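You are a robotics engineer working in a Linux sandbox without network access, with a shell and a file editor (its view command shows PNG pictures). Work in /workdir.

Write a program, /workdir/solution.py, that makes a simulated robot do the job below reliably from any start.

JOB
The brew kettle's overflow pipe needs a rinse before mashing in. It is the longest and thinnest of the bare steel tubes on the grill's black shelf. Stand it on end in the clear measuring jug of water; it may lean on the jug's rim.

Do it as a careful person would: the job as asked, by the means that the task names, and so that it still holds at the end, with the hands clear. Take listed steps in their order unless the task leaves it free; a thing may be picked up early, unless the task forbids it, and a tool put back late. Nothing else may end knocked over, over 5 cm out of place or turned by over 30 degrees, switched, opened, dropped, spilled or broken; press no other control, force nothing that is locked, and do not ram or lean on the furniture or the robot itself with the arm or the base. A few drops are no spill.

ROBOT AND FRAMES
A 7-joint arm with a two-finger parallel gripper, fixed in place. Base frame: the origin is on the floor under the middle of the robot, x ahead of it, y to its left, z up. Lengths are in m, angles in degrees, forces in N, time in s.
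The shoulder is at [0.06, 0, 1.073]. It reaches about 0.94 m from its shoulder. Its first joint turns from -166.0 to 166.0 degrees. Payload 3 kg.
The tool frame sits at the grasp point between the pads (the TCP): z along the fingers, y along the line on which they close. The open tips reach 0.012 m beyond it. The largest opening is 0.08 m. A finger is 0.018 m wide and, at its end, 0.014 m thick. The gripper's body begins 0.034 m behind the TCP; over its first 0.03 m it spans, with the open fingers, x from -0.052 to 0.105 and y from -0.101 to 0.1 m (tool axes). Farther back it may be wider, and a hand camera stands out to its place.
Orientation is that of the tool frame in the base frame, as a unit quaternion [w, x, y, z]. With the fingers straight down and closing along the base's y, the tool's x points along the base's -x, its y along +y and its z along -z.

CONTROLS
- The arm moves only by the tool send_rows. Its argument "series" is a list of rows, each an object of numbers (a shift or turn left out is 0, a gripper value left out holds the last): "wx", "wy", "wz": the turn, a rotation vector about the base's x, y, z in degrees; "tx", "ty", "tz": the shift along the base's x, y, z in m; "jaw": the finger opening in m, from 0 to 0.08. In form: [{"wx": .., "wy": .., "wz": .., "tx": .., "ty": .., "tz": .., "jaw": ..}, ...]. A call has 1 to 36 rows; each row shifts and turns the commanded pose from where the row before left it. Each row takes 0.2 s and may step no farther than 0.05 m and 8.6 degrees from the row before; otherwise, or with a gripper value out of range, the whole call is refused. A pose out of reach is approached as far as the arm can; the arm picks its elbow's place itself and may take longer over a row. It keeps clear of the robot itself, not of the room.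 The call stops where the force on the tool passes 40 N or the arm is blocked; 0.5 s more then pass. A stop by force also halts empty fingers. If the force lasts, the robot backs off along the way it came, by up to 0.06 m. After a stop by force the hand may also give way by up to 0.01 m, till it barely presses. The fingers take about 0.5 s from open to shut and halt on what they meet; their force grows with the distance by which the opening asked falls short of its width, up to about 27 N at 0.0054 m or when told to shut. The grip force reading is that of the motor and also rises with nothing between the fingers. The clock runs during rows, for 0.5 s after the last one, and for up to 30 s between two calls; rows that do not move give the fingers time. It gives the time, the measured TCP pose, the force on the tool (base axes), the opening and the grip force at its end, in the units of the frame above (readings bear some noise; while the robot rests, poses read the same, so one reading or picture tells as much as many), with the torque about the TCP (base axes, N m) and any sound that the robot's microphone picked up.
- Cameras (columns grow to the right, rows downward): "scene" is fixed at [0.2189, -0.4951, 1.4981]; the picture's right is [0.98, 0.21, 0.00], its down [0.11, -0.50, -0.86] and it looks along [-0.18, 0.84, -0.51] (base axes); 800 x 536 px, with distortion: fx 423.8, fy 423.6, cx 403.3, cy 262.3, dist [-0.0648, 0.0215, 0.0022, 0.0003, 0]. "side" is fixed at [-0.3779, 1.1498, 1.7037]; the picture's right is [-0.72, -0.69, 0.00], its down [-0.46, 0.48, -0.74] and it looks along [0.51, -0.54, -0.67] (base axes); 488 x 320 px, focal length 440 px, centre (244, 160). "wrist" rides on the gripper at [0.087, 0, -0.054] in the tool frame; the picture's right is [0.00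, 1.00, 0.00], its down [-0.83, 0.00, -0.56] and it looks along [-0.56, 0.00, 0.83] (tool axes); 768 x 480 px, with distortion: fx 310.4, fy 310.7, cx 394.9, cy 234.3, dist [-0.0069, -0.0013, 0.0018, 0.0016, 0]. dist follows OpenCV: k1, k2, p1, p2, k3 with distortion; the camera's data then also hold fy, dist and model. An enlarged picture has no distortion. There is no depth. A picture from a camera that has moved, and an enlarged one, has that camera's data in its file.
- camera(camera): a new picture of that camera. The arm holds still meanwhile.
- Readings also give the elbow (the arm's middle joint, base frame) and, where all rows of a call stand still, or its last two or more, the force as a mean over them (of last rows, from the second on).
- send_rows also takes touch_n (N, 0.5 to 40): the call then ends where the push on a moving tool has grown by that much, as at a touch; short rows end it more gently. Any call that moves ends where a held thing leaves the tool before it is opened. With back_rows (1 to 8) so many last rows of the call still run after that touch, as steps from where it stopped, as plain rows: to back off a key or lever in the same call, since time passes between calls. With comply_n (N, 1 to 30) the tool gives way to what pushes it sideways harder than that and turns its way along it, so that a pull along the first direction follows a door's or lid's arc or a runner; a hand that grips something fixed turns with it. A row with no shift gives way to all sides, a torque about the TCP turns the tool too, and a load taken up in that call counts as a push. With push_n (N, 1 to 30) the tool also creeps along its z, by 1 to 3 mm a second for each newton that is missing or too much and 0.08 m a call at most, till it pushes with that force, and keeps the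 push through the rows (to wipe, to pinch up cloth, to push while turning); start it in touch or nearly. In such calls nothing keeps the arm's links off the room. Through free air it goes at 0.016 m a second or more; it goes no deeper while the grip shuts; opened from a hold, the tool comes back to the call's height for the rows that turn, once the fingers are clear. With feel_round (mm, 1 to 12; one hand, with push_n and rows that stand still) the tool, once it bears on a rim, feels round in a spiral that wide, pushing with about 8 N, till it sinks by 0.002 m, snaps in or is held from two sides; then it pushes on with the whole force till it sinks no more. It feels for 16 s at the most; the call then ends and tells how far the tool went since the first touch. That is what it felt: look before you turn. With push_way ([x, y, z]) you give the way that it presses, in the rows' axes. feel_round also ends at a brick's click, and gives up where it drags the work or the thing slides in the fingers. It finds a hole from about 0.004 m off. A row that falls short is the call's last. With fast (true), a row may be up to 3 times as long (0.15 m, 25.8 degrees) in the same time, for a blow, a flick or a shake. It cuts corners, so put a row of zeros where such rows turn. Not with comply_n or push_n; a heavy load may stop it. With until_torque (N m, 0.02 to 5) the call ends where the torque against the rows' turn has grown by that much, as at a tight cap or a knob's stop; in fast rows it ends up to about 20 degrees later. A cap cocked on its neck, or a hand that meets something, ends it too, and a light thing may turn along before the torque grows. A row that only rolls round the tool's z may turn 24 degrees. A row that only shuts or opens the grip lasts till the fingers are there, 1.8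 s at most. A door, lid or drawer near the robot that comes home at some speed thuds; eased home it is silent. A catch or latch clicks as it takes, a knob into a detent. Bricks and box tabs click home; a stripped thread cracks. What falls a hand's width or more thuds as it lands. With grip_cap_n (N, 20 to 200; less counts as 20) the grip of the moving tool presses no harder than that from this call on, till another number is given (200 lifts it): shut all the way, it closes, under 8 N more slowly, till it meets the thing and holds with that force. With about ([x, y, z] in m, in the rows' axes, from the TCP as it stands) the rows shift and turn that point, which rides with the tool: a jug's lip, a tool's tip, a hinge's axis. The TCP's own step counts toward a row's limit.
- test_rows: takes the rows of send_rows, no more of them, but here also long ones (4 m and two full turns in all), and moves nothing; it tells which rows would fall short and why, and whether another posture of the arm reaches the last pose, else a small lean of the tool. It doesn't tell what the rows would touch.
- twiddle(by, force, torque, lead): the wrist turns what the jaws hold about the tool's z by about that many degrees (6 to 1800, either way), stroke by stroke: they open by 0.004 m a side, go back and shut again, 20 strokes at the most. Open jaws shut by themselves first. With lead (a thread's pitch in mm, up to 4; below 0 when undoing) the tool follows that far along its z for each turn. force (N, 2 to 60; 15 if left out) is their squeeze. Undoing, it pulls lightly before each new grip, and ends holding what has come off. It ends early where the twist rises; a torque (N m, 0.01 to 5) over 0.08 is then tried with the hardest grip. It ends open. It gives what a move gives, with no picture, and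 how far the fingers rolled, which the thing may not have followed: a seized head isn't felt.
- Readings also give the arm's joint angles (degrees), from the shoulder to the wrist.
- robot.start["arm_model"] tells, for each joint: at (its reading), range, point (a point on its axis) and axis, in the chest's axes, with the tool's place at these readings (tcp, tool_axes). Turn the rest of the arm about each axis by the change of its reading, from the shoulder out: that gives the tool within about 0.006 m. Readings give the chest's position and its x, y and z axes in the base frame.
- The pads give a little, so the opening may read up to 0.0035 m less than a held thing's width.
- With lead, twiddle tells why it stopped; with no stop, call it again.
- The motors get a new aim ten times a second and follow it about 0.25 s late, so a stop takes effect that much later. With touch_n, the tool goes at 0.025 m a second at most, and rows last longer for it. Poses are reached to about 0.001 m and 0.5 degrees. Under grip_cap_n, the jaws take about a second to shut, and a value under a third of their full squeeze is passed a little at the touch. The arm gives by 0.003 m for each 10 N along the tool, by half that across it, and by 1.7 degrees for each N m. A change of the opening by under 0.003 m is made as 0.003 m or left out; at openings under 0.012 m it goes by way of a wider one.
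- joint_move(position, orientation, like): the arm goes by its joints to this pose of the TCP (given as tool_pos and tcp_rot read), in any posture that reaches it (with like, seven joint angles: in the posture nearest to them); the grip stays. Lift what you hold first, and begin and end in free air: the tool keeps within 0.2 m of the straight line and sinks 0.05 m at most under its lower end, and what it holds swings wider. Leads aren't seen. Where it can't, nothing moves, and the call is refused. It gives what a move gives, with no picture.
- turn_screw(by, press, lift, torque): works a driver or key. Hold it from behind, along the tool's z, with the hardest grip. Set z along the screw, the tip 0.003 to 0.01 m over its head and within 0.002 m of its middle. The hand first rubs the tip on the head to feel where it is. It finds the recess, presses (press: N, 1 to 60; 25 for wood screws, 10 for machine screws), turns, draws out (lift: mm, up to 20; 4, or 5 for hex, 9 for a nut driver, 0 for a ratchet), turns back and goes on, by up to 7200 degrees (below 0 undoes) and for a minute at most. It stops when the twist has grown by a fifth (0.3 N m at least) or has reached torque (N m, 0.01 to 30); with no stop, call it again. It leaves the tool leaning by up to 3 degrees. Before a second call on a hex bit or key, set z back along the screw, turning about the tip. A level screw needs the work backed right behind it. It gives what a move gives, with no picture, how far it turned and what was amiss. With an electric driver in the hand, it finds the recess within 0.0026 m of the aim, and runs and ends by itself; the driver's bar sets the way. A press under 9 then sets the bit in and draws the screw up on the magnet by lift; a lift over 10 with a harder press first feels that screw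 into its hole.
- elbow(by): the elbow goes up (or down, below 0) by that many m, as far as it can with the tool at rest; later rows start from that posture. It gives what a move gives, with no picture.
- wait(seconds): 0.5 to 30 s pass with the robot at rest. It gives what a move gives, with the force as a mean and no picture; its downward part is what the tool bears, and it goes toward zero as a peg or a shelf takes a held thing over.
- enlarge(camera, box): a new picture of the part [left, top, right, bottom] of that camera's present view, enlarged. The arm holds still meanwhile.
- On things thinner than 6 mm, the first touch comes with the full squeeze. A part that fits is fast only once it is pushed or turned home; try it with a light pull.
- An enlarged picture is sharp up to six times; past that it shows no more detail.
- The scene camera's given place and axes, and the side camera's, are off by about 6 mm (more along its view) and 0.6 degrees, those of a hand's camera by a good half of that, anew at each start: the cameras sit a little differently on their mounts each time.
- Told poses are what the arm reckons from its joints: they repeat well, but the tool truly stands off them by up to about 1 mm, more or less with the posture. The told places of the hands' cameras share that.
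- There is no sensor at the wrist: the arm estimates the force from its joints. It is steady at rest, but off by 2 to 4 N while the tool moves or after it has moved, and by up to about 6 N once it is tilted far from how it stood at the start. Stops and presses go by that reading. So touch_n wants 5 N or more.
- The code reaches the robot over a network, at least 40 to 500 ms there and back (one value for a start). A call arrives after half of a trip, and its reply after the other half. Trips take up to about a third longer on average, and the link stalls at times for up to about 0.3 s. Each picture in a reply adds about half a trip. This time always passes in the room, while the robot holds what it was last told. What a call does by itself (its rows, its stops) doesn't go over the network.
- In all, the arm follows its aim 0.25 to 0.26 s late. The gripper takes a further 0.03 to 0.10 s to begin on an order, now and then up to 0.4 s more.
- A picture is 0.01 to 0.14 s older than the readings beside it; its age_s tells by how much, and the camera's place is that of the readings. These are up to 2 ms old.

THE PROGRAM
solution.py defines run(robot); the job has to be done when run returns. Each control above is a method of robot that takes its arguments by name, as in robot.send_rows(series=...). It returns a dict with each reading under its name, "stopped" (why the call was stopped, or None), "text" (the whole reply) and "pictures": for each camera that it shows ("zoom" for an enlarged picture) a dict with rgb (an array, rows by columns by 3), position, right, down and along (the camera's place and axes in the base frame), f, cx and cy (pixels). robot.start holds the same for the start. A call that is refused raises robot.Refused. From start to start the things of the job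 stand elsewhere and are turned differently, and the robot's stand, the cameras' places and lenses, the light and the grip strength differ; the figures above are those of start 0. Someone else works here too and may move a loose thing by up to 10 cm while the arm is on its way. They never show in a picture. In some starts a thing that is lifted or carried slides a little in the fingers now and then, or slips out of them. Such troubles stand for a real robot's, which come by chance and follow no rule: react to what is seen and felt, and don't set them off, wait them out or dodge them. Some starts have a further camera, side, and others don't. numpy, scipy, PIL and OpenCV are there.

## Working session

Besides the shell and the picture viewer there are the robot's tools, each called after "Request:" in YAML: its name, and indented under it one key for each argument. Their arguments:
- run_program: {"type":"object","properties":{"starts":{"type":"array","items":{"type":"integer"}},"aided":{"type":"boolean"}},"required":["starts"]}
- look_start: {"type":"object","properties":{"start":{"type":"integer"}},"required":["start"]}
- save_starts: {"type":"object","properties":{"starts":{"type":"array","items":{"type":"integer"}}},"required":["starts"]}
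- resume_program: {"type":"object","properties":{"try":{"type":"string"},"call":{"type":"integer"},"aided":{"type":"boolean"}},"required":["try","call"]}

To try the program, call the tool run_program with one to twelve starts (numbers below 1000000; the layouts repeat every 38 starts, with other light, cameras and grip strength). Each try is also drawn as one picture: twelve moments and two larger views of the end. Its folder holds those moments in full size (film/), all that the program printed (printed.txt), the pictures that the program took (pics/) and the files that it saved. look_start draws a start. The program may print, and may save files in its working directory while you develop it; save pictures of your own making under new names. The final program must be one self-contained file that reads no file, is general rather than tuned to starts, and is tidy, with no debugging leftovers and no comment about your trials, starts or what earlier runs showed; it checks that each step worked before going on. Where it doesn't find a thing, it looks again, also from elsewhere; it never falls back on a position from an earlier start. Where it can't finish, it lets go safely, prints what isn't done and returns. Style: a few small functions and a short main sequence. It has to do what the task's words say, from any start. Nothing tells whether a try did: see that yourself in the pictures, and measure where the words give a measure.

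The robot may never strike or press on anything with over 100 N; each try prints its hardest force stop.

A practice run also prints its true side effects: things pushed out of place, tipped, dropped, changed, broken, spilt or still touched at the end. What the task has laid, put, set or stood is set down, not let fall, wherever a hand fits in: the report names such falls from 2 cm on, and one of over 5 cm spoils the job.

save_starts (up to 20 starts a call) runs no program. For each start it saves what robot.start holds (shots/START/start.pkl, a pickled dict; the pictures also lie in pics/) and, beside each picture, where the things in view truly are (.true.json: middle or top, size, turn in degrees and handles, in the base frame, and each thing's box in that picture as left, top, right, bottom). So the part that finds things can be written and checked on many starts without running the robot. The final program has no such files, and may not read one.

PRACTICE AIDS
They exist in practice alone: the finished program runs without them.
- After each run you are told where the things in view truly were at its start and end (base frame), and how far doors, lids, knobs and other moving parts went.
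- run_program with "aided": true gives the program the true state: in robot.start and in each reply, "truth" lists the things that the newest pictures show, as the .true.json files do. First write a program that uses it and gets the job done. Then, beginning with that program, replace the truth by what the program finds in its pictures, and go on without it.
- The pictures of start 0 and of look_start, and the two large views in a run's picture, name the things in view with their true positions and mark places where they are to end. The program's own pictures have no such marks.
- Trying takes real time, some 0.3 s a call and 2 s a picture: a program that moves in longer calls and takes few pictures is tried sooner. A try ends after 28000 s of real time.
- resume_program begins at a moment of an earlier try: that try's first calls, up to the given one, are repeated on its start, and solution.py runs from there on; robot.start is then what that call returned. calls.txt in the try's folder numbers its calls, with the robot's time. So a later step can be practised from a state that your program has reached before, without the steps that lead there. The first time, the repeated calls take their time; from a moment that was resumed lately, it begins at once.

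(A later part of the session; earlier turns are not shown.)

```bash
cd /workdir && cat > aided3.py <<'E'
import numpy as np, pickle, time
from scipy.spatial.transform import Rotation as Rot
UP=np.array([0,0,1.])
LOG=[]
PICS=False
def unit(v): return np.asarray(v,float)/np.linalg.norm(v)
def level(deg): return np.array([np.cos(np.radians(deg)),np.sin(np.radians(deg)),0])
def rot(r):
    w,x,y,z=r['tcp_rot']; return Rot.from_quat([x,y,z,w])
class Arm:
    def __init__(s,robot): s.robot=robot; s.st=robot.start; s.T={}; s.tag=''; s.data=[]
    @property
    def p(s): return np.array(s.st['tool_pos'])
    @property
    def R(s): return rot(s.st)
    def log(s):
        r=s.st
        s.T.update({t['name']:t for t in r.get('truth',[])})
        P=s.T.get('overflow pipe');J=s.T.get('measuring jug')
        LOG.append(' '.join(map(str,[s.tag,r['time'],np.round(r['tool_pos'],3),r['finger_gap'],r['grip_force'],P['centre'],P['yaw'],P['tilt'],np.round(s.R.inv().apply(P['centre']-s.p)*1000),J['centre'],J['yaw'],(r['stopped'] or '')[:40],'SHORT' if 'short' in r['text'] else ''])))
        open('log.txt','w').write('\n'.join(LOG))
    def pic(s,tag,cams=('wrist',)):
        if not PICS: return
        for c in cams:
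            r=s.robot.camera(camera=c); s.T.update({t['name']:t for t in r.get('truth',[])})
            s.data.append(dict(tag=tag,cam=c,pic=r['pictures'][c],T=dict(s.T),p=s.p,q=s.R.as_quat(),gap=s.st['finger_gap']))
        pickle.dump(s.data,open('data.pkl','wb'))
    def send(s,rows,**k):
        s.st=s.robot.send_rows(series=rows,**k); s.log(); return s.st
    def rows(s,p,R=None,jaw=None,step=0.03,turn=6,w=None,about=None):
        d=np.array(p)-s.p-(0 if about is None else s.R.apply(about))
        if w is None: w=np.zeros(3) if R is None else (R*s.R.inv()).as_rotvec(degrees=True)
        n=int(max(2,np.ceil(np.linalg.norm(d)/step),np.ceil(np.linalg.norm(w)/turn)))
        row=dict(zip(['tx','ty','tz','wx','wy','wz'],map(float,np.r_[d,w]/n)))
        if jaw is not None: row['jaw']=jaw
        return [row]*n
    def go(s,*a,chunk=36,about=None,**k):
        rows=s.rows(*a,about=about,**k)+[{}]
        for i in range(0,len(rows),chunk):
            r=s.send(rows[i:i+chunk],**({} if about is None else dict(about=s.R.apply(about).tolist())))
        return r
    def joints(s,j):
        m=s.robot.start['arm_model']; p=np.array(m['tcp']); R=Rot.from_matrix(np.array(m['tool_axes']).T)
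        for a,at,q,ax in reversed(list(zip(j,m['at'],m['point'],m['axis']))):
            T=Rot.from_rotvec(np.radians(a-at)*unit(ax)); p=T.apply(p-q)+q; R=T*R
        x,y,z,w=R.as_quat()
        s.st=s.robot.joint_move(position=(p+s.st['chest position']).tolist(),orientation=[w,x,y,z],like=j); s.log(); LOG.append(str(s.st['joint angles']))
def tool(yaw,tilt):
    return Rot.from_euler('z',yaw,degrees=True)*Rot.from_euler('y',180-tilt,degrees=True)
A=np.radians(15)
def holding(d,toward):
    e=unit(toward-d*(toward@d)); z=e*np.cos(A)+d*np.sin(A); x=-d*np.cos(A)+e*np.sin(A)
    return Rot.from_matrix(np.c_[x,np.cross(z,x),z])
def run(robot):
    arm=Arm(robot); arm.log(); T=arm.T
    S=[0.20,0.64,1.08]
    if 'short' in robot.test_rows(series=arm.rows(S,tool(0,-30)))['text']:
        arm.tag='unhook'
        for p,yaw in [((-0.30,0.40,1.15),15),((-0.45,0.25,1.25),45),((-0.48,0.0,1.35),75),((-0.38,-0.15,1.42),100)]: arm.go(p,tool(yaw,0))
        for j in [[78,-62,6,74,16,77,83],[68,-14,-37,61,30,85,64],[67,22,9,89,26,79,67]]: arm.joints(j)
    arm.tag='survey'
    arm.go(S,tool(0,-30)); arm.pic('survey',('wrist','scene'))
    c=np.array(T['overflow pipe']['centre']); d=level(T['overflow pipe']['yaw']-90)
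    arm.tag='close'
    arm.go(c+[0,0,0.22],tool(-16,-30)); arm.pic('close')
    for i in range(2):
        c=np.array(T['overflow pipe']['centre']); d=level(T['overflow pipe']['yaw']-90)
        g=c-0.080*d; R=holding(d,-UP); z=R.apply([0,0,1])
        tcp=g-(0.006+0.009*np.tan(A))*z
        arm.tag='hover'
        arm.go(tcp+[0,0,0.05],R,jaw=0.03)
    arm.pic('hover')
    arm.tag='down'
    arm.go(tcp+[0,0,0.005],R,step=0.015)
    arm.send([{'tz':-0.0015}]*8,touch_n=6)
    arm.tag='grip'
    arm.send([{'jaw':0.0}])
    arm.tag='lift'
    arm.go(arm.p+[0,0,0.04],step=0.01); arm.pic('lift')
    mid=arm.R.inv().apply(T['overflow pipe']['centre']-arm.p)
    arm.go([0.14,0.6,0.92],about=mid,chunk=4)
    arm.tag='turn'
    arm.go([0.14,0.6,0.92],w=np.array([0,0,180.]),about=mid,chunk=10)
    if arm.st['finger_gap']<0.005: return
    def jug():
        J=T['measuring jug']; j=np.array(J['centre'])-0.014*level(J['yaw']); j[2]=0.69; return j
    L=np.radians(28); h=level(90); d=np.sin(L)*h-np.cos(L)*UP
    R=holding(d,level(0))
    arm.tag='hang'
    arm.go(jug()+h*0.028+[-0.14,-0.06,0.18]-d*0.11,R,about=mid,chunk=6); arm.pic('hang',('wrist','scene'))
    if arm.st['finger_gap']<0.005: return
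    arm.tag='over'
    for i in range(2):
        mid=arm.R.inv().apply(T['overflow pipe']['centre']-arm.p)
        tcp=jug()+h*0.028+[0,0,0.008]-d*0.11-R.apply(mid)
        arm.go(tcp+[0,0,0.17],R)
    arm.pic('over',('wrist','scene'))
    if arm.st['finger_gap']<0.005: return
    arm.tag='in'
    arm.go(tcp,R,step=0.015,chunk=6)
    arm.tag='open'
    arm.send([{'jaw':0.016},{},{'jaw':0.022},{},{'jaw':0.028},{},{'jaw':0.034},{}])
    arm.go(arm.p-0.08*R.apply([0,0,1]),step=0.015); arm.pic('back')
    arm.go(arm.p+[-0.03,0,0.08],jaw=0.08); arm.pic('end')
E
cp aided3.py solution.py
```

```text
(no output)
```

Request:
run_program:
  starts: [13,14,15,17,18,19,20,21,22,24,25,26]
  aided: true

```text
start 13: the program ran to its end; ended at 46 s after 26 calls; force stops 0; side effects: none; picture: runs/014_start13/film.png
truly, at the start (base frame, m): overflow pipe middle [0.104, 0.588, 0.696], turned 74.0 degrees; measuring jug middle [0.195, 0.73, 0.762], turned 0.0 degrees; spray bottle trigger middle [0.293, 0.331, 0.915], turned to -0.0 degrees (shut 0.0, open 20.0); spray bottle middle [0.288, 0.295, 0.825], turned -98.0 degrees; mash plate middle [0.119, 0.444, 0.696], turned -90.0 degrees; bagged spring middle [0.108, 0.498, 0.701], turned -173.0 degrees
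truly, at the end (base frame, m): overflow pipe middle [0.182, 0.711, 0.789], turned -121.0 degrees; measuring jug middle [0.195, 0.73, 0.762], turned 0.0 degrees; pipe collar middle [0.043, 0.662, 0.699], turned -112.0 degrees; overflow inlet middle [0.083, 0.615, 0.703], turned -107.0 degrees; pipe nut middle [0.032, 0.702, 0.694], turned -90.0 degrees; bagged spring middle [0.108, 0.498, 0.701], turned -173.0 degrees; mash plate middle [0.119, 0.444, 0.696], turned -90.0 degrees; paper wad middle [0.211, 0.852, 0.715], turned -70.0 degrees; brew sheet middle [0.089, 0.951, 0.69], its own corners [[-0.057, 1.049, 0.683], [-0.042, 0.834, 0.684], [0.236, 0.853, 0.69], [0.22, 1.068, 0.69]], 100% lying open; spray bottle trigger middle [0.293, 0.331, 0.915], turned to -0.0 degrees (shut 0.0, open 20.0); tablet middle [0.056, 0.995, 0.695], turned -92.0 degrees
truly, parts that move: spray bottle trigger turns from 0 (shut) to 20 (open) degrees: -0 at the start, -0 to -0 on the way, -0 at the end; rear lid clip turns from 0 (shut) to 148 (open) degrees: -0 at the start, -0 to -0 on the way, -0 at the end

start 14: the program ran to its end; ended at 48 s after 26 calls; force stops 0; side effects: none; picture: runs/014_start14/film.png
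truly, at the start (base frame, m): overflow pipe middle [0.154, 0.638, 0.696], turned 74.0 degrees; measuring jug middle [0.245, 0.78, 0.762], turned 0.0 degrees
truly, at the end (base frame, m): overflow pipe middle [0.231, 0.761, 0.789], turned -123.0 degrees; measuring jug middle [0.245, 0.78, 0.762], turned 0.0 degrees; overflow inlet middle [0.133, 0.665, 0.703], turned -107.0 degrees; pipe collar middle [0.094, 0.712, 0.699], turned -112.0 degrees; pipe nut middle [0.082, 0.752, 0.694], turned -90.0 degrees; bagged spring middle [0.158, 0.548, 0.701], turned -173.0 degrees; mash plate middle [0.169, 0.494, 0.696], turned -90.0 degrees; paper wad middle [0.261, 0.902, 0.715], turned -70.0 degrees; spray bottle trigger middle [0.343, 0.381, 0.915], turned to -0.0 degrees (shut 0.0, open 20.0); brew sheet middle [0.139, 1.001, 0.69], its own corners [[-0.007, 1.099, 0.683], [0.008, 0.884, 0.684], [0.286, 0.903, 0.69], [0.27, 1.118, 0.69]], 100% lying open; tablet middle [0.106, 1.045, 0.695], turned -92.0 degrees; tablet button middle [0.007, 1.049, 0.7], slid to -0.0 (shut 0.0, open 0.001)
truly, parts that move: spray bottle trigger turns from 0 (shut) to 20 (open) degrees: -0 at the start, -0 to -0 on the way, -0 at the end; tablet button slides from 0 (shut) to 1 (open) mm: -0 at the start, -0 to -0 on the way, -0 at the end; rear lid clip turns from 0 (shut) to 148 (open) degrees: -0 at the start, -0 to -0 on the way, -0 at the end; right lid clip turns from 0 (shut) to 148 (open) degrees: -0 at the start, -0 to -0 on the way, -0 at the end

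start 15: the program ran to its end; ended at 53 s after 26 calls; force stops 0; side effects: none; picture: runs/014_start15/film.png
truly, at the start (base frame, m): overflow pipe middle [0.154, 0.588, 0.696], turned 74.0 degrees; measuring jug middle [0.245, 0.73, 0.762], turned 0.0 degrees; spray bottle trigger middle [0.343, 0.331, 0.915], turned to -0.0 degrees (shut 0.0, open 20.0); spray bottle middle [0.338, 0.295, 0.825], turned -98.0 degrees
truly, at the end (base frame, m): overflow pipe middle [0.229, 0.711, 0.789], turned -70.0 degrees; measuring jug middle [0.245, 0.73, 0.762], turned 0.0 degrees; overflow inlet middle [0.133, 0.615, 0.703], turned -108.0 degrees; pipe collar middle [0.093, 0.662, 0.699], turned -112.0 degrees; pipe nut middle [0.082, 0.702, 0.694], turned -90.0 degrees; bagged spring middle [0.158, 0.498, 0.701], turned -173.0 degrees; mash plate middle [0.169, 0.444, 0.696], turned -90.0 degrees; paper wad middle [0.261, 0.852, 0.715], turned -70.0 degrees; spray bottle trigger middle [0.343, 0.331, 0.915], turned to -0.0 degrees (shut 0.0, open 20.0); brew sheet middle [0.139, 0.951, 0.69], its own corners [[-0.007, 1.049, 0.683], [0.008, 0.834, 0.684], [0.286, 0.853, 0.69], [0.27, 1.068, 0.69]], 100% lying open; tablet middle [0.106, 0.995, 0.695], turned -92.0 degrees
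truly, parts that move: spray bottle trigger turns from 0 (shut) to 20 (open) degrees: -0 at the start, -0 to -0 on the way, -0 at the end; right lid clip turns from 0 (shut) to 148 (open) degrees: -0 at the start, -0 to -0 on the way, -0 at the end

start 17: the program ran to its end; ended at 46 s after 26 calls; force stops 0; side effects: none; picture: runs/014_start17/film.png
truly, at the start (base frame, m): overflow pipe middle [0.154, 0.638, 0.696], turned 74.0 degrees; measuring jug middle [0.245, 0.78, 0.762], turned 0.0 degrees; spray bottle trigger middle [0.343, 0.381, 0.915], turned to -0.0 degrees (shut 0.0, open 20.0); spray bottle middle [0.338, 0.345, 0.825], turned -98.0 degrees
truly, at the end (base frame, m): overflow pipe middle [0.23, 0.761, 0.789], turned -59.0 degrees; measuring jug middle [0.245, 0.78, 0.762], turned 0.0 degrees; overflow inlet middle [0.133, 0.665, 0.703], turned -108.0 degrees; pipe collar middle [0.094, 0.712, 0.699], turned -112.0 degrees; bagged spring middle [0.158, 0.548, 0.701], turned -173.0 degrees; mash plate middle [0.169, 0.494, 0.696], turned -90.0 degrees; paper wad middle [0.261, 0.902, 0.715], turned -70.0 degrees; spray bottle trigger middle [0.343, 0.381, 0.915], turned to -0.0 degrees (shut 0.0, open 20.0); brew sheet middle [0.139, 1.001, 0.69], its own corners [[-0.007, 1.099, 0.683], [0.008, 0.884, 0.684], [0.286, 0.903, 0.69], [0.27, 1.118, 0.69]], 100% lying open; tablet middle [0.106, 1.045, 0.695], turned -92.0 degrees; tablet button middle [0.007, 1.049, 0.7], slid to -0.0 (shut 0.0, open 0.001)
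truly, parts that move: spray bottle trigger turns from 0 (shut) to 20 (open) degrees: -0 at the start, -0 to -0 on the way, -0 at the end; tablet button slides from 0 (shut) to 1 (open) mm: -0 at the start, -0 to -0 on the way, -0 at the end; right lid clip turns from 0 (shut) to 148 (open) degrees: -0 at the start, -0 to -0 on the way, -0 at the end

start 18: the program ran to its end; ended at 48 s after 26 calls; force stops 0; side effects: none; picture: runs/014_start18/film.png
truly, at the start (base frame, m): overflow pipe middle [0.154, 0.588, 0.696], turned 74.0 degrees; measuring jug middle [0.245, 0.73, 0.762], turned 0.0 degrees; spray bottle trigger middle [0.343, 0.331, 0.915], turned to -0.0 degrees (shut 0.0, open 20.0); spray bottle middle [0.338, 0.295, 0.825], turned -98.0 degrees
truly, at the end (base frame, m): overflow pipe middle [0.229, 0.712, 0.789], turned -63.0 degrees; measuring jug middle [0.245, 0.73, 0.762], turned 0.0 degrees; overflow inlet middle [0.133, 0.615, 0.703], turned -108.0 degrees; pipe collar middle [0.094, 0.662, 0.699], turned -112.0 degrees; bagged spring middle [0.158, 0.498, 0.701], turned -173.0 degrees; mash plate middle [0.169, 0.444, 0.696], turned -90.0 degrees; paper wad middle [0.261, 0.852, 0.715], turned -70.0 degrees; spray bottle trigger middle [0.343, 0.331, 0.915], turned to -0.0 degrees (shut 0.0, open 20.0); brew sheet middle [0.139, 0.951, 0.69], its own corners [[-0.007, 1.049, 0.683], [0.008, 0.834, 0.684], [0.286, 0.853, 0.69], [0.27, 1.068, 0.69]], 100% lying open; tablet middle [0.106, 0.995, 0.695], turned -92.0 degrees
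truly, parts that move: spray bottle trigger turns from 0 (shut) to 20 (open) degrees: -0 at the start, -0 to -0 on the way, -0 at the end

start 19: the program ran to its end; ended at 49 s after 26 calls; force stops 0; side effects: none; picture: runs/014_start19/film.png
truly, at the start (base frame, m): overflow pipe middle [0.104, 0.588, 0.696], turned 74.0 degrees; measuring jug middle [0.195, 0.73, 0.762], turned 0.0 degrees; spray bottle trigger middle [0.293, 0.331, 0.915], turned to -0.0 degrees (shut 0.0, open 20.0); spray bottle middle [0.288, 0.295, 0.825], turned -98.0 degrees; mash plate middle [0.119, 0.444, 0.696], turned -90.0 degrees; bagged spring middle [0.108, 0.498, 0.701], turned -173.0 degrees
truly, at the end (base frame, m): overflow pipe middle [0.18, 0.704, 0.793], turned -90.0 degrees; measuring jug middle [0.195, 0.73, 0.762], turned 0.0 degrees; overflow inlet middle [0.083, 0.615, 0.703], turned -107.0 degrees; pipe collar middle [0.044, 0.662, 0.699], turned -112.0 degrees; pipe nut middle [0.032, 0.702, 0.694], turned -90.0 degrees; bagged spring middle [0.108, 0.498, 0.701], turned -173.0 degrees; mash plate middle [0.119, 0.444, 0.696], turned -90.0 degrees; paper wad middle [0.211, 0.852, 0.715], turned -70.0 degrees; spray bottle trigger middle [0.293, 0.331, 0.915], turned to -0.0 degrees (shut 0.0, open 20.0); brew sheet middle [0.089, 0.951, 0.69], its own corners [[-0.057, 1.049, 0.683], [-0.042, 0.834, 0.684], [0.236, 0.853, 0.69], [0.22, 1.068, 0.69]], 100% lying open; tablet middle [0.056, 0.995, 0.695], turned -92.0 degrees; tablet button middle [-0.043, 0.999, 0.7], slid to -0.0 (shut 0.0, open 0.001)
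truly, parts that move: spray bottle trigger turns from 0 (shut) to 20 (open) degrees: -0 at the start, -0 to -0 on the way, -0 at the end; tablet button slides from 0 (shut) to 1 (open) mm: -0 at the start, -0 to -0 on the way, -0 at the end; right lid clip turns from 0 (shut) to 148 (open) degrees: -0 at the start, -0 to -0 on the way, -0 at the end

start 20: the program ran to its end; ended at 46 s after 26 calls; force stops 0; side effects: none; picture: runs/014_start20/film.png
truly, at the start (base frame, m): overflow pipe middle [0.154, 0.638, 0.696], turned 74.0 degrees; measuring jug middle [0.245, 0.78, 0.762], turned 0.0 degrees; spray bottle trigger middle [0.343, 0.381, 0.915], turned to -0.0 degrees (shut 0.0, open 20.0); spray bottle middle [0.338, 0.345, 0.825], turned -98.0 degrees
truly, at the end (base frame, m): overflow pipe middle [0.232, 0.761, 0.789], turned -120.0 degrees; measuring jug middle [0.245, 0.78, 0.762], turned 0.0 degrees; overflow inlet middle [0.133, 0.665, 0.703], turned -108.0 degrees; pipe collar middle [0.094, 0.712, 0.699], turned -112.0 degrees; pipe nut middle [0.082, 0.752, 0.694], turned -90.0 degrees; bagged spring middle [0.158, 0.548, 0.701], turned -173.0 degrees; mash plate middle [0.169, 0.494, 0.696], turned -90.0 degrees; paper wad middle [0.261, 0.902, 0.715], turned -70.0 degrees; spray bottle trigger middle [0.343, 0.381, 0.915], turned to -0.0 degrees (shut 0.0, open 20.0); brew sheet middle [0.139, 1.001, 0.69], its own corners [[-0.007, 1.099, 0.683], [0.008, 0.884, 0.684], [0.286, 0.903, 0.69], [0.27, 1.118, 0.69]], 100% lying open; tablet middle [0.106, 1.045, 0.695], turned -92.0 degrees; tablet button middle [0.007, 1.049, 0.7], slid to -0.0 (shut 0.0, open 0.001)
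truly, parts that move: spray bottle trigger turns from 0 (shut) to 20 (open) degrees: -0 at the start, -0 to -0 on the way, -0 at the end; tablet button slides from 0 (shut) to 1 (open) mm: -0 at the start, -0 to -0 on the way, -0 at the end; right lid clip turns from 0 (shut) to 148 (open) degrees: -0 at the start, -0 to -0 on the way, -0 at the end

start 21: the program ran to its end; ended at 46 s after 26 calls; force stops 0; side effects: none; picture: runs/014_start21/film.png
truly, at the start (base frame, m): overflow pipe middle [0.154, 0.588, 0.696], turned 74.0 degrees; measuring jug middle [0.245, 0.73, 0.762], turned 0.0 degrees; spray bottle trigger middle [0.343, 0.331, 0.915], turned to -0.0 degrees (shut 0.0, open 20.0); spray bottle middle [0.338, 0.295, 0.825], turned -98.0 degrees
truly, at the end (base frame, m): overflow pipe middle [0.233, 0.71, 0.789], turned -123.0 degrees; measuring jug middle [0.245, 0.73, 0.762], turned 0.0 degrees; overflow inlet middle [0.133, 0.615, 0.703], turned -108.0 degrees; pipe collar middle [0.094, 0.662, 0.699], turned -112.0 degrees; pipe nut middle [0.082, 0.702, 0.694], turned -90.0 degrees; bagged spring middle [0.158, 0.498, 0.701], turned -173.0 degrees; mash plate middle [0.169, 0.444, 0.696], turned -90.0 degrees; paper wad middle [0.261, 0.852, 0.715], turned -70.0 degrees; spray bottle trigger middle [0.343, 0.331, 0.915], turned to -0.0 degrees (shut 0.0, open 20.0); brew sheet middle [0.139, 0.951, 0.69], its own corners [[-0.007, 1.049, 0.683], [0.008, 0.834, 0.684], [0.286, 0.853, 0.69], [0.27, 1.068, 0.69]], 100% lying open; tablet middle [0.106, 0.995, 0.695], turned -92.0 degrees; tablet button middle [0.007, 0.999, 0.7], slid to -0.0 (shut 0.0, open 0.001)
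truly, parts that move: spray bottle trigger turns from 0 (shut) to 20 (open) degrees: -0 at the start, -0 to -0 on the way, -0 at the end; tablet button slides from 0 (shut) to 1 (open) mm: -0 at the start, -0 to -0 on the way, -0 at the end; right lid clip turns from 0 (shut) to 148 (open) degrees: -0 at the start, -0 to -0 on the way, -0 at the end

start 22: the program ran to its end; ended at 47 s after 26 calls; force stops 0; side effects: none; picture: runs/014_start22/film.png
truly, at the start (base frame, m): overflow pipe middle [0.104, 0.588, 0.696], turned 74.0 degrees; measuring jug middle [0.195, 0.73, 0.762], turned 0.0 degrees; spray bottle trigger middle [0.293, 0.331, 0.915], turned to -0.0 degrees (shut 0.0, open 20.0); spray bottle middle [0.288, 0.295, 0.825], turned -98.0 degrees; bagged spring middle [0.108, 0.498, 0.701], turned -173.0 degrees; mash plate middle [0.119, 0.444, 0.696], turned -90.0 degrees; overflow inlet middle [0.083, 0.615, 0.703], turned -108.0 degrees; pipe collar middle [0.044, 0.662, 0.699], turned -112.0 degrees
truly, at the end (base frame, m): overflow pipe middle [0.184, 0.711, 0.789], turned -120.0 degrees; measuring jug middle [0.195, 0.73, 0.762], turned 0.0 degrees; overflow inlet middle [0.083, 0.615, 0.703], turned -108.0 degrees; pipe collar middle [0.044, 0.662, 0.699], turned -112.0 degrees; pipe nut middle [0.032, 0.702, 0.694], turned -90.0 degrees; bagged spring middle [0.108, 0.498, 0.701], turned -173.0 degrees; mash plate middle [0.119, 0.444, 0.696], turned -90.0 degrees; paper wad middle [0.211, 0.852, 0.715], turned -70.0 degrees; spray bottle trigger middle [0.293, 0.331, 0.915], turned to -0.0 degrees (shut 0.0, open 20.0); brew sheet middle [0.089, 0.951, 0.69], its own corners [[-0.057, 1.049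, 0.683], [-0.042, 0.834, 0.684], [0.236, 0.853, 0.69], [0.22, 1.068, 0.69]], 100% lying open; tablet middle [0.056, 0.995, 0.695], turned -92.0 degrees; tablet button middle [-0.043, 0.999, 0.7], slid to -0.0 (shut 0.0, open 0.001)
truly, parts that move: spray bottle trigger turns from 0 (shut) to 20 (open) degrees: -0 at the start, -0 to -0 on the way, -0 at the end; tablet button slides from 0 (shut) to 1 (open) mm: -0 at the start, -0 to -0 on the way, -0 at the end

start 24: the program ran to its end; ended at 46 s after 26 calls; force stops 0; side effects: none; picture: runs/014_start24/film.png
truly, at the start (base frame, m): overflow pipe middle [0.154, 0.588, 0.696], turned 74.0 degrees; measuring jug middle [0.245, 0.73, 0.762], turned 0.0 degrees; spray bottle trigger middle [0.343, 0.331, 0.915], turned to -0.0 degrees (shut 0.0, open 20.0)
truly, at the end (base frame, m): overflow pipe middle [0.232, 0.711, 0.789], turned -126.0 degrees; measuring jug middle [0.245, 0.73, 0.762], turned 0.0 degrees; overflow inlet middle [0.133, 0.615, 0.703], turned -107.0 degrees; pipe collar middle [0.094, 0.662, 0.699], turned -112.0 degrees; pipe nut middle [0.082, 0.702, 0.694], turned -90.0 degrees; bagged spring middle [0.158, 0.498, 0.701], turned -173.0 degrees; mash plate middle [0.169, 0.444, 0.696], turned -90.0 degrees; paper wad middle [0.261, 0.852, 0.715], turned -70.0 degrees; brew sheet middle [0.139, 0.951, 0.69], its own corners [[-0.007, 1.049, 0.683], [0.008, 0.834, 0.684], [0.286, 0.853, 0.69], [0.27, 1.068, 0.69]], 100% lying open; spray bottle trigger middle [0.343, 0.331, 0.915], turned to -0.0 degrees (shut 0.0, open 20.0); tablet middle [0.106, 0.995, 0.695], turned -92.0 degrees; tablet button middle [0.007, 0.999, 0.7], slid to -0.0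 (shut 0.0, open 0.001)
truly, parts that move: spray bottle trigger turns from 0 (shut) to 20 (open) degrees: -0 at the start, -0 to -0 on the way, -0 at the end; tablet button slides from 0 (shut) to 1 (open) mm: -0 at the start, -0 to -0 on the way, -0 at the end; rear lid clip turns from 0 (shut) to 148 (open) degrees: -0 at the start, -0 to -0 on the way, -0 at the end; right lid clip turns from 0 (shut) to 148 (open) degrees: -0 at the start, -0 to -0 on the way, -0 at the end

start 25: the program ran to its end; ended at 54 s after 26 calls; force stops 0; side effects: none; picture: runs/014_start25/film.png
truly, at the start (base frame, m): overflow pipe middle [0.154, 0.638, 0.696], turned 74.0 degrees; measuring jug middle [0.245, 0.78, 0.762], turned 0.0 degrees; spray bottle trigger middle [0.343, 0.381, 0.915], turned to -0.0 degrees (shut 0.0, open 20.0); spray bottle middle [0.338, 0.345, 0.825], turned -98.0 degrees; bagged spring middle [0.158, 0.548, 0.701], turned -173.0 degrees; mash plate middle [0.169, 0.494, 0.696], turned -90.0 degrees
truly, at the end (base frame, m): overflow pipe middle [0.233, 0.761, 0.789], turned -121.0 degrees; measuring jug middle [0.245, 0.78, 0.762], turned 0.0 degrees; overflow inlet middle [0.133, 0.665, 0.703], turned -107.0 degrees; pipe collar middle [0.094, 0.712, 0.699], turned -112.0 degrees; pipe nut middle [0.082, 0.752, 0.694], turned -90.0 degrees; bagged spring middle [0.158, 0.548, 0.701], turned -173.0 degrees; mash plate middle [0.169, 0.494, 0.696], turned -90.0 degrees; paper wad middle [0.261, 0.902, 0.715], turned -70.0 degrees; spray bottle trigger middle [0.343, 0.381, 0.915], turned to -0.0 degrees (shut 0.0, open 20.0); brew sheet middle [0.139, 1.001, 0.69], its own corners [[-0.007, 1.099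, 0.683], [0.008, 0.884, 0.684], [0.286, 0.903, 0.69], [0.27, 1.118, 0.69]], 100% lying open; tablet middle [0.106, 1.045, 0.695], turned -92.0 degrees; tablet button middle [0.007, 1.049, 0.7], slid to -0.0 (shut 0.0, open 0.001)
truly, parts that move: spray bottle trigger turns from 0 (shut) to 20 (open) degrees: -0 at the start, -0 to -0 on the way, -0 at the end; tablet button slides from 0 (shut) to 1 (open) mm: -0 at the start, -0 to -0 on the way, -0 at the end; rear lid clip turns from 0 (shut) to 148 (open) degrees: -0 at the start, -0 to -0 on the way, -0 at the end; right lid clip turns from 0 (shut) to 148 (open) degrees: -0 at the start, -0 to -0 on the way, -0 at the end

start 26: the program ran to its end; ended at 44 s after 26 calls; force stops 0; side effects: none; picture: runs/014_start26/film.png
truly, at the start (base frame, m): overflow pipe middle [0.154, 0.588, 0.696], turned 74.0 degrees; measuring jug middle [0.245, 0.73, 0.762], turned 0.0 degrees; spray bottle trigger middle [0.343, 0.331, 0.915], turned to -0.0 degrees (shut 0.0, open 20.0); spray bottle middle [0.338, 0.295, 0.825], turned -98.0 degrees; bagged spring middle [0.158, 0.498, 0.701], turned -173.0 degrees; mash plate middle [0.169, 0.444, 0.696], turned -90.0 degrees
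truly, at the end (base frame, m): overflow pipe middle [0.231, 0.711, 0.789], turned -121.0 degrees; measuring jug middle [0.245, 0.73, 0.762], turned 0.0 degrees; overflow inlet middle [0.133, 0.615, 0.703], turned -108.0 degrees; pipe collar middle [0.094, 0.662, 0.699], turned -112.0 degrees; pipe nut middle [0.082, 0.702, 0.694], turned -90.0 degrees; bagged spring middle [0.158, 0.498, 0.701], turned -173.0 degrees; mash plate middle [0.169, 0.444, 0.696], turned -90.0 degrees; paper wad middle [0.261, 0.852, 0.715], turned -70.0 degrees; spray bottle trigger middle [0.343, 0.331, 0.915], turned to -0.0 degrees (shut 0.0, open 20.0); brew sheet middle [0.139, 0.951, 0.69], its own corners [[-0.007, 1.049, 0.683], [0.008, 0.834, 0.684], [0.286, 0.853, 0.69], [0.27, 1.068, 0.69]], 100% lying open; tablet middle [0.106, 0.995, 0.695], turned -92.0 degrees
truly, parts that move: spray bottle trigger turns from 0 (shut) to 20 (open) degrees: -0 at the start, -0 to -0 on the way, -0 at the end
```

```bash
cd /workdir && cat > ls2.py <<'E'
import sys,re,glob
for f in sys.argv[1:]:
    last=None;out=[];lj=None
    for l in open(f).read().split('\n'):
        m=re.findall(r'\[([^\]]*)\]',l)
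        if len(m)<4: continue
        tag=l.split(' ')[0]
        if tag in('grip','lift','turn','hang','over','in'):
            v=[round(float(x)) for x in m[2].split()]
            if last is None or max(abs(a-b) for a,b in zip(v,last))>1: out.append(f"{tag}{v}"); last=v
        j=[float(x) for x in m[3].split(',')]
        if lj and max(abs(a-b) for a,b in zip(j,lj))>0.0015: out.append(f"{tag} JUG{j}")
        lj=j
        if 'SHORT' in l: out.append(tag+' SHORT')
        if tag=='grip': out.append('F'+l.split('] ')[1].split(' [')[0])
    print(f.split('/')[1],' '.join(out))
E
python3 ls2.py runs/014_*/log.txt; cat runs/014_start19/log.txt | tail -22
```

```text
014_start13 grip[-78, 0, 29] F0.0113 40.8 lift[-77, 0, 32] turn[-75, 0, 33] turn[-75, 0, 36] hang[-75, 0, 40]
014_start14 grip[-79, 0, 29] F0.0113 40.4 turn[-78, 0, 32]
014_start15 grip[-77, 0, 29] F0.0116 25.2 turn[-79, 0, 30]
014_start17 grip[-77, 0, 29] F0.0116 24.7 turn[-78, 0, 31]
014_start18 grip[-78, 0, 30] F0.0113 44.1 hang[-77, 0, 33]
014_start19 grip[-78, 0, 29] F0.0114 38.1 in[-76, 0, 30]
014_start20 grip[-78, 0, 30] F0.0113 44.6
014_start21 grip[-78, 0, 29] F0.0115 26.9 turn[-76, 0, 33] hang[-76, 0, 35]
014_start22 grip[-77, 0, 29] F0.0116 32.3
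014_start24 grip[-78, 1, 29] F0.0115 28.7 lift[-77, 0, 32]
014_start25 grip[-78, 1, 28] F0.0116 31.1 turn[-78, -1, 28]
014_start26 grip[-77, 0, 29] F0.0113 41.1 turn[-77, 0, 31]
hover 9.2 [0.025 0.611 0.754] 0.0295 0.0 [0.104, 0.588, 0.696] 74.0 90 [-65.   1.  77.] [0.195, 0.73, 0.762] 0.0  
down 10.8 [0.026 0.611 0.709] 0.0295 0.0 [0.104, 0.588, 0.696] 74.0 90 [-75.  -1.  34.] [0.195, 0.73, 0.762] 0.0  
down 12.7 [0.025 0.611 0.704] 0.0296 0.1 [0.104, 0.588, 0.696] 74.0 90 [-77.  -1.  29.] [0.195, 0.73, 0.762] 0.0 stopped in row 6: the force on the tool  
grip 13.9 [0.026 0.611 0.704] 0.0114 38.1 [0.105, 0.588, 0.696] 74.0 90 [-78.  -0.  29.] [0.195, 0.73, 0.762] 0.0  
lift 15.8 [0.025 0.611 0.744] 0.0114 38.2 [0.105, 0.589, 0.736] 74.0 90 [-78.   0.  29.] [0.195, 0.73, 0.762] 0.0  
lift 17.4 [0.045 0.616 0.849] 0.0114 38.0 [0.124, 0.594, 0.841] 74.0 90 [-77.  -0.  29.] [0.195, 0.73, 0.762] 0.0  
lift 18.9 [0.06  0.622 0.928] 0.0114 38.1 [0.139, 0.6, 0.92] 74.0 90 [-77.  -0.  29.] [0.195, 0.73, 0.762] 0.0  
turn 21.8 [0.081 0.542 0.928] 0.0114 38.6 [0.14, 0.599, 0.92] 134.0 90 [-77.   0.  29.] [0.195, 0.73, 0.762] 0.0  
turn 24.5 [0.16  0.519 0.928] 0.0114 37.7 [0.141, 0.599, 0.92] -166.0 90 [-77.  -0.  29.] [0.195, 0.73, 0.762] 0.0  
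turn 27.2 [0.221 0.576 0.928] 0.0114 38.1 [0.142, 0.599, 0.92] -106.0 90 [-77.  -0.  29.] [0.195, 0.73, 0.762] 0.0  
turn 28.1 [0.22  0.576 0.928] 0.0114 38.3 [0.142, 0.599, 0.92] -106.0 90 [-77.  -0.  29.] [0.195, 0.73, 0.762] 0.0  
hang 30.1 [0.165 0.588 0.987] 0.0114 37.7 [0.105, 0.617, 0.938] -106.0 121 [-77.  -0.  30.] [0.195, 0.73, 0.762] 0.0  
hang 32.0 [0.089 0.6   1.028] 0.0114 38.5 [0.067, 0.635, 0.957] -98.0 146 [-77.  -0.  29.] [0.195, 0.73, 0.762] 0.0  
hang 34.2 [0.033 0.608 1.04 ] 0.0114 37.9 [0.042, 0.647, 0.968] -90.0 152 [-77.   0.  30.] [0.195, 0.73, 0.762] 0.0  
over 36.4 [0.173 0.668 1.037] 0.0114 37.8 [0.182, 0.706, 0.964] -89.0 152 [-77.   0.  30.] [0.195, 0.73, 0.762] 0.0  
over 37.7 [0.172 0.668 1.038] 0.0114 38.1 [0.18, 0.706, 0.966] -89.0 152 [-77.   0.  29.] [0.195, 0.73, 0.762] 0.0  
in 39.7 [0.171 0.668 0.953] 0.0114 37.9 [0.18, 0.706, 0.881] -90.0 152 [-76.   0.  30.] [0.195, 0.73, 0.762] 0.0  
in 41.6 [0.172 0.668 0.868] 0.0114 37.5 [0.18, 0.706, 0.796] -90.0 152 [-77.   0.  29.] [0.195, 0.73, 0.762] 0.0  
in 42.5 [0.172 0.668 0.868] 0.0114 37.9 [0.18, 0.706, 0.795] -90.0 152 [-77.   0.  29.] [0.195, 0.73, 0.762] 0.0  
open 45.6 [0.172 0.668 0.868] 0.0344 0.0 [0.18, 0.704, 0.793] -90.0 150 [-78.   3.  30.] [0.195, 0.73, 0.762] 0.0  
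open 47.8 [0.094 0.658 0.886] 0.0344 0.1 [0.18, 0.704, 0.793] -90.0 150 [-77.   2. 110.] [0.195, 0.73, 0.762] 0.0  
open 49.3 [0.064 0.658 0.966] 0.0794 0.0 [0.18, 0.704, 0.793] -90.0 150 [-138.   39.  158.] [0.195, 0.73, 0.762] 0.0  
```

```bash
cd /workdir && sed 's/^PICS=False/PICS=True/' aided3.py > solution.py
```

```text
(no output)
```

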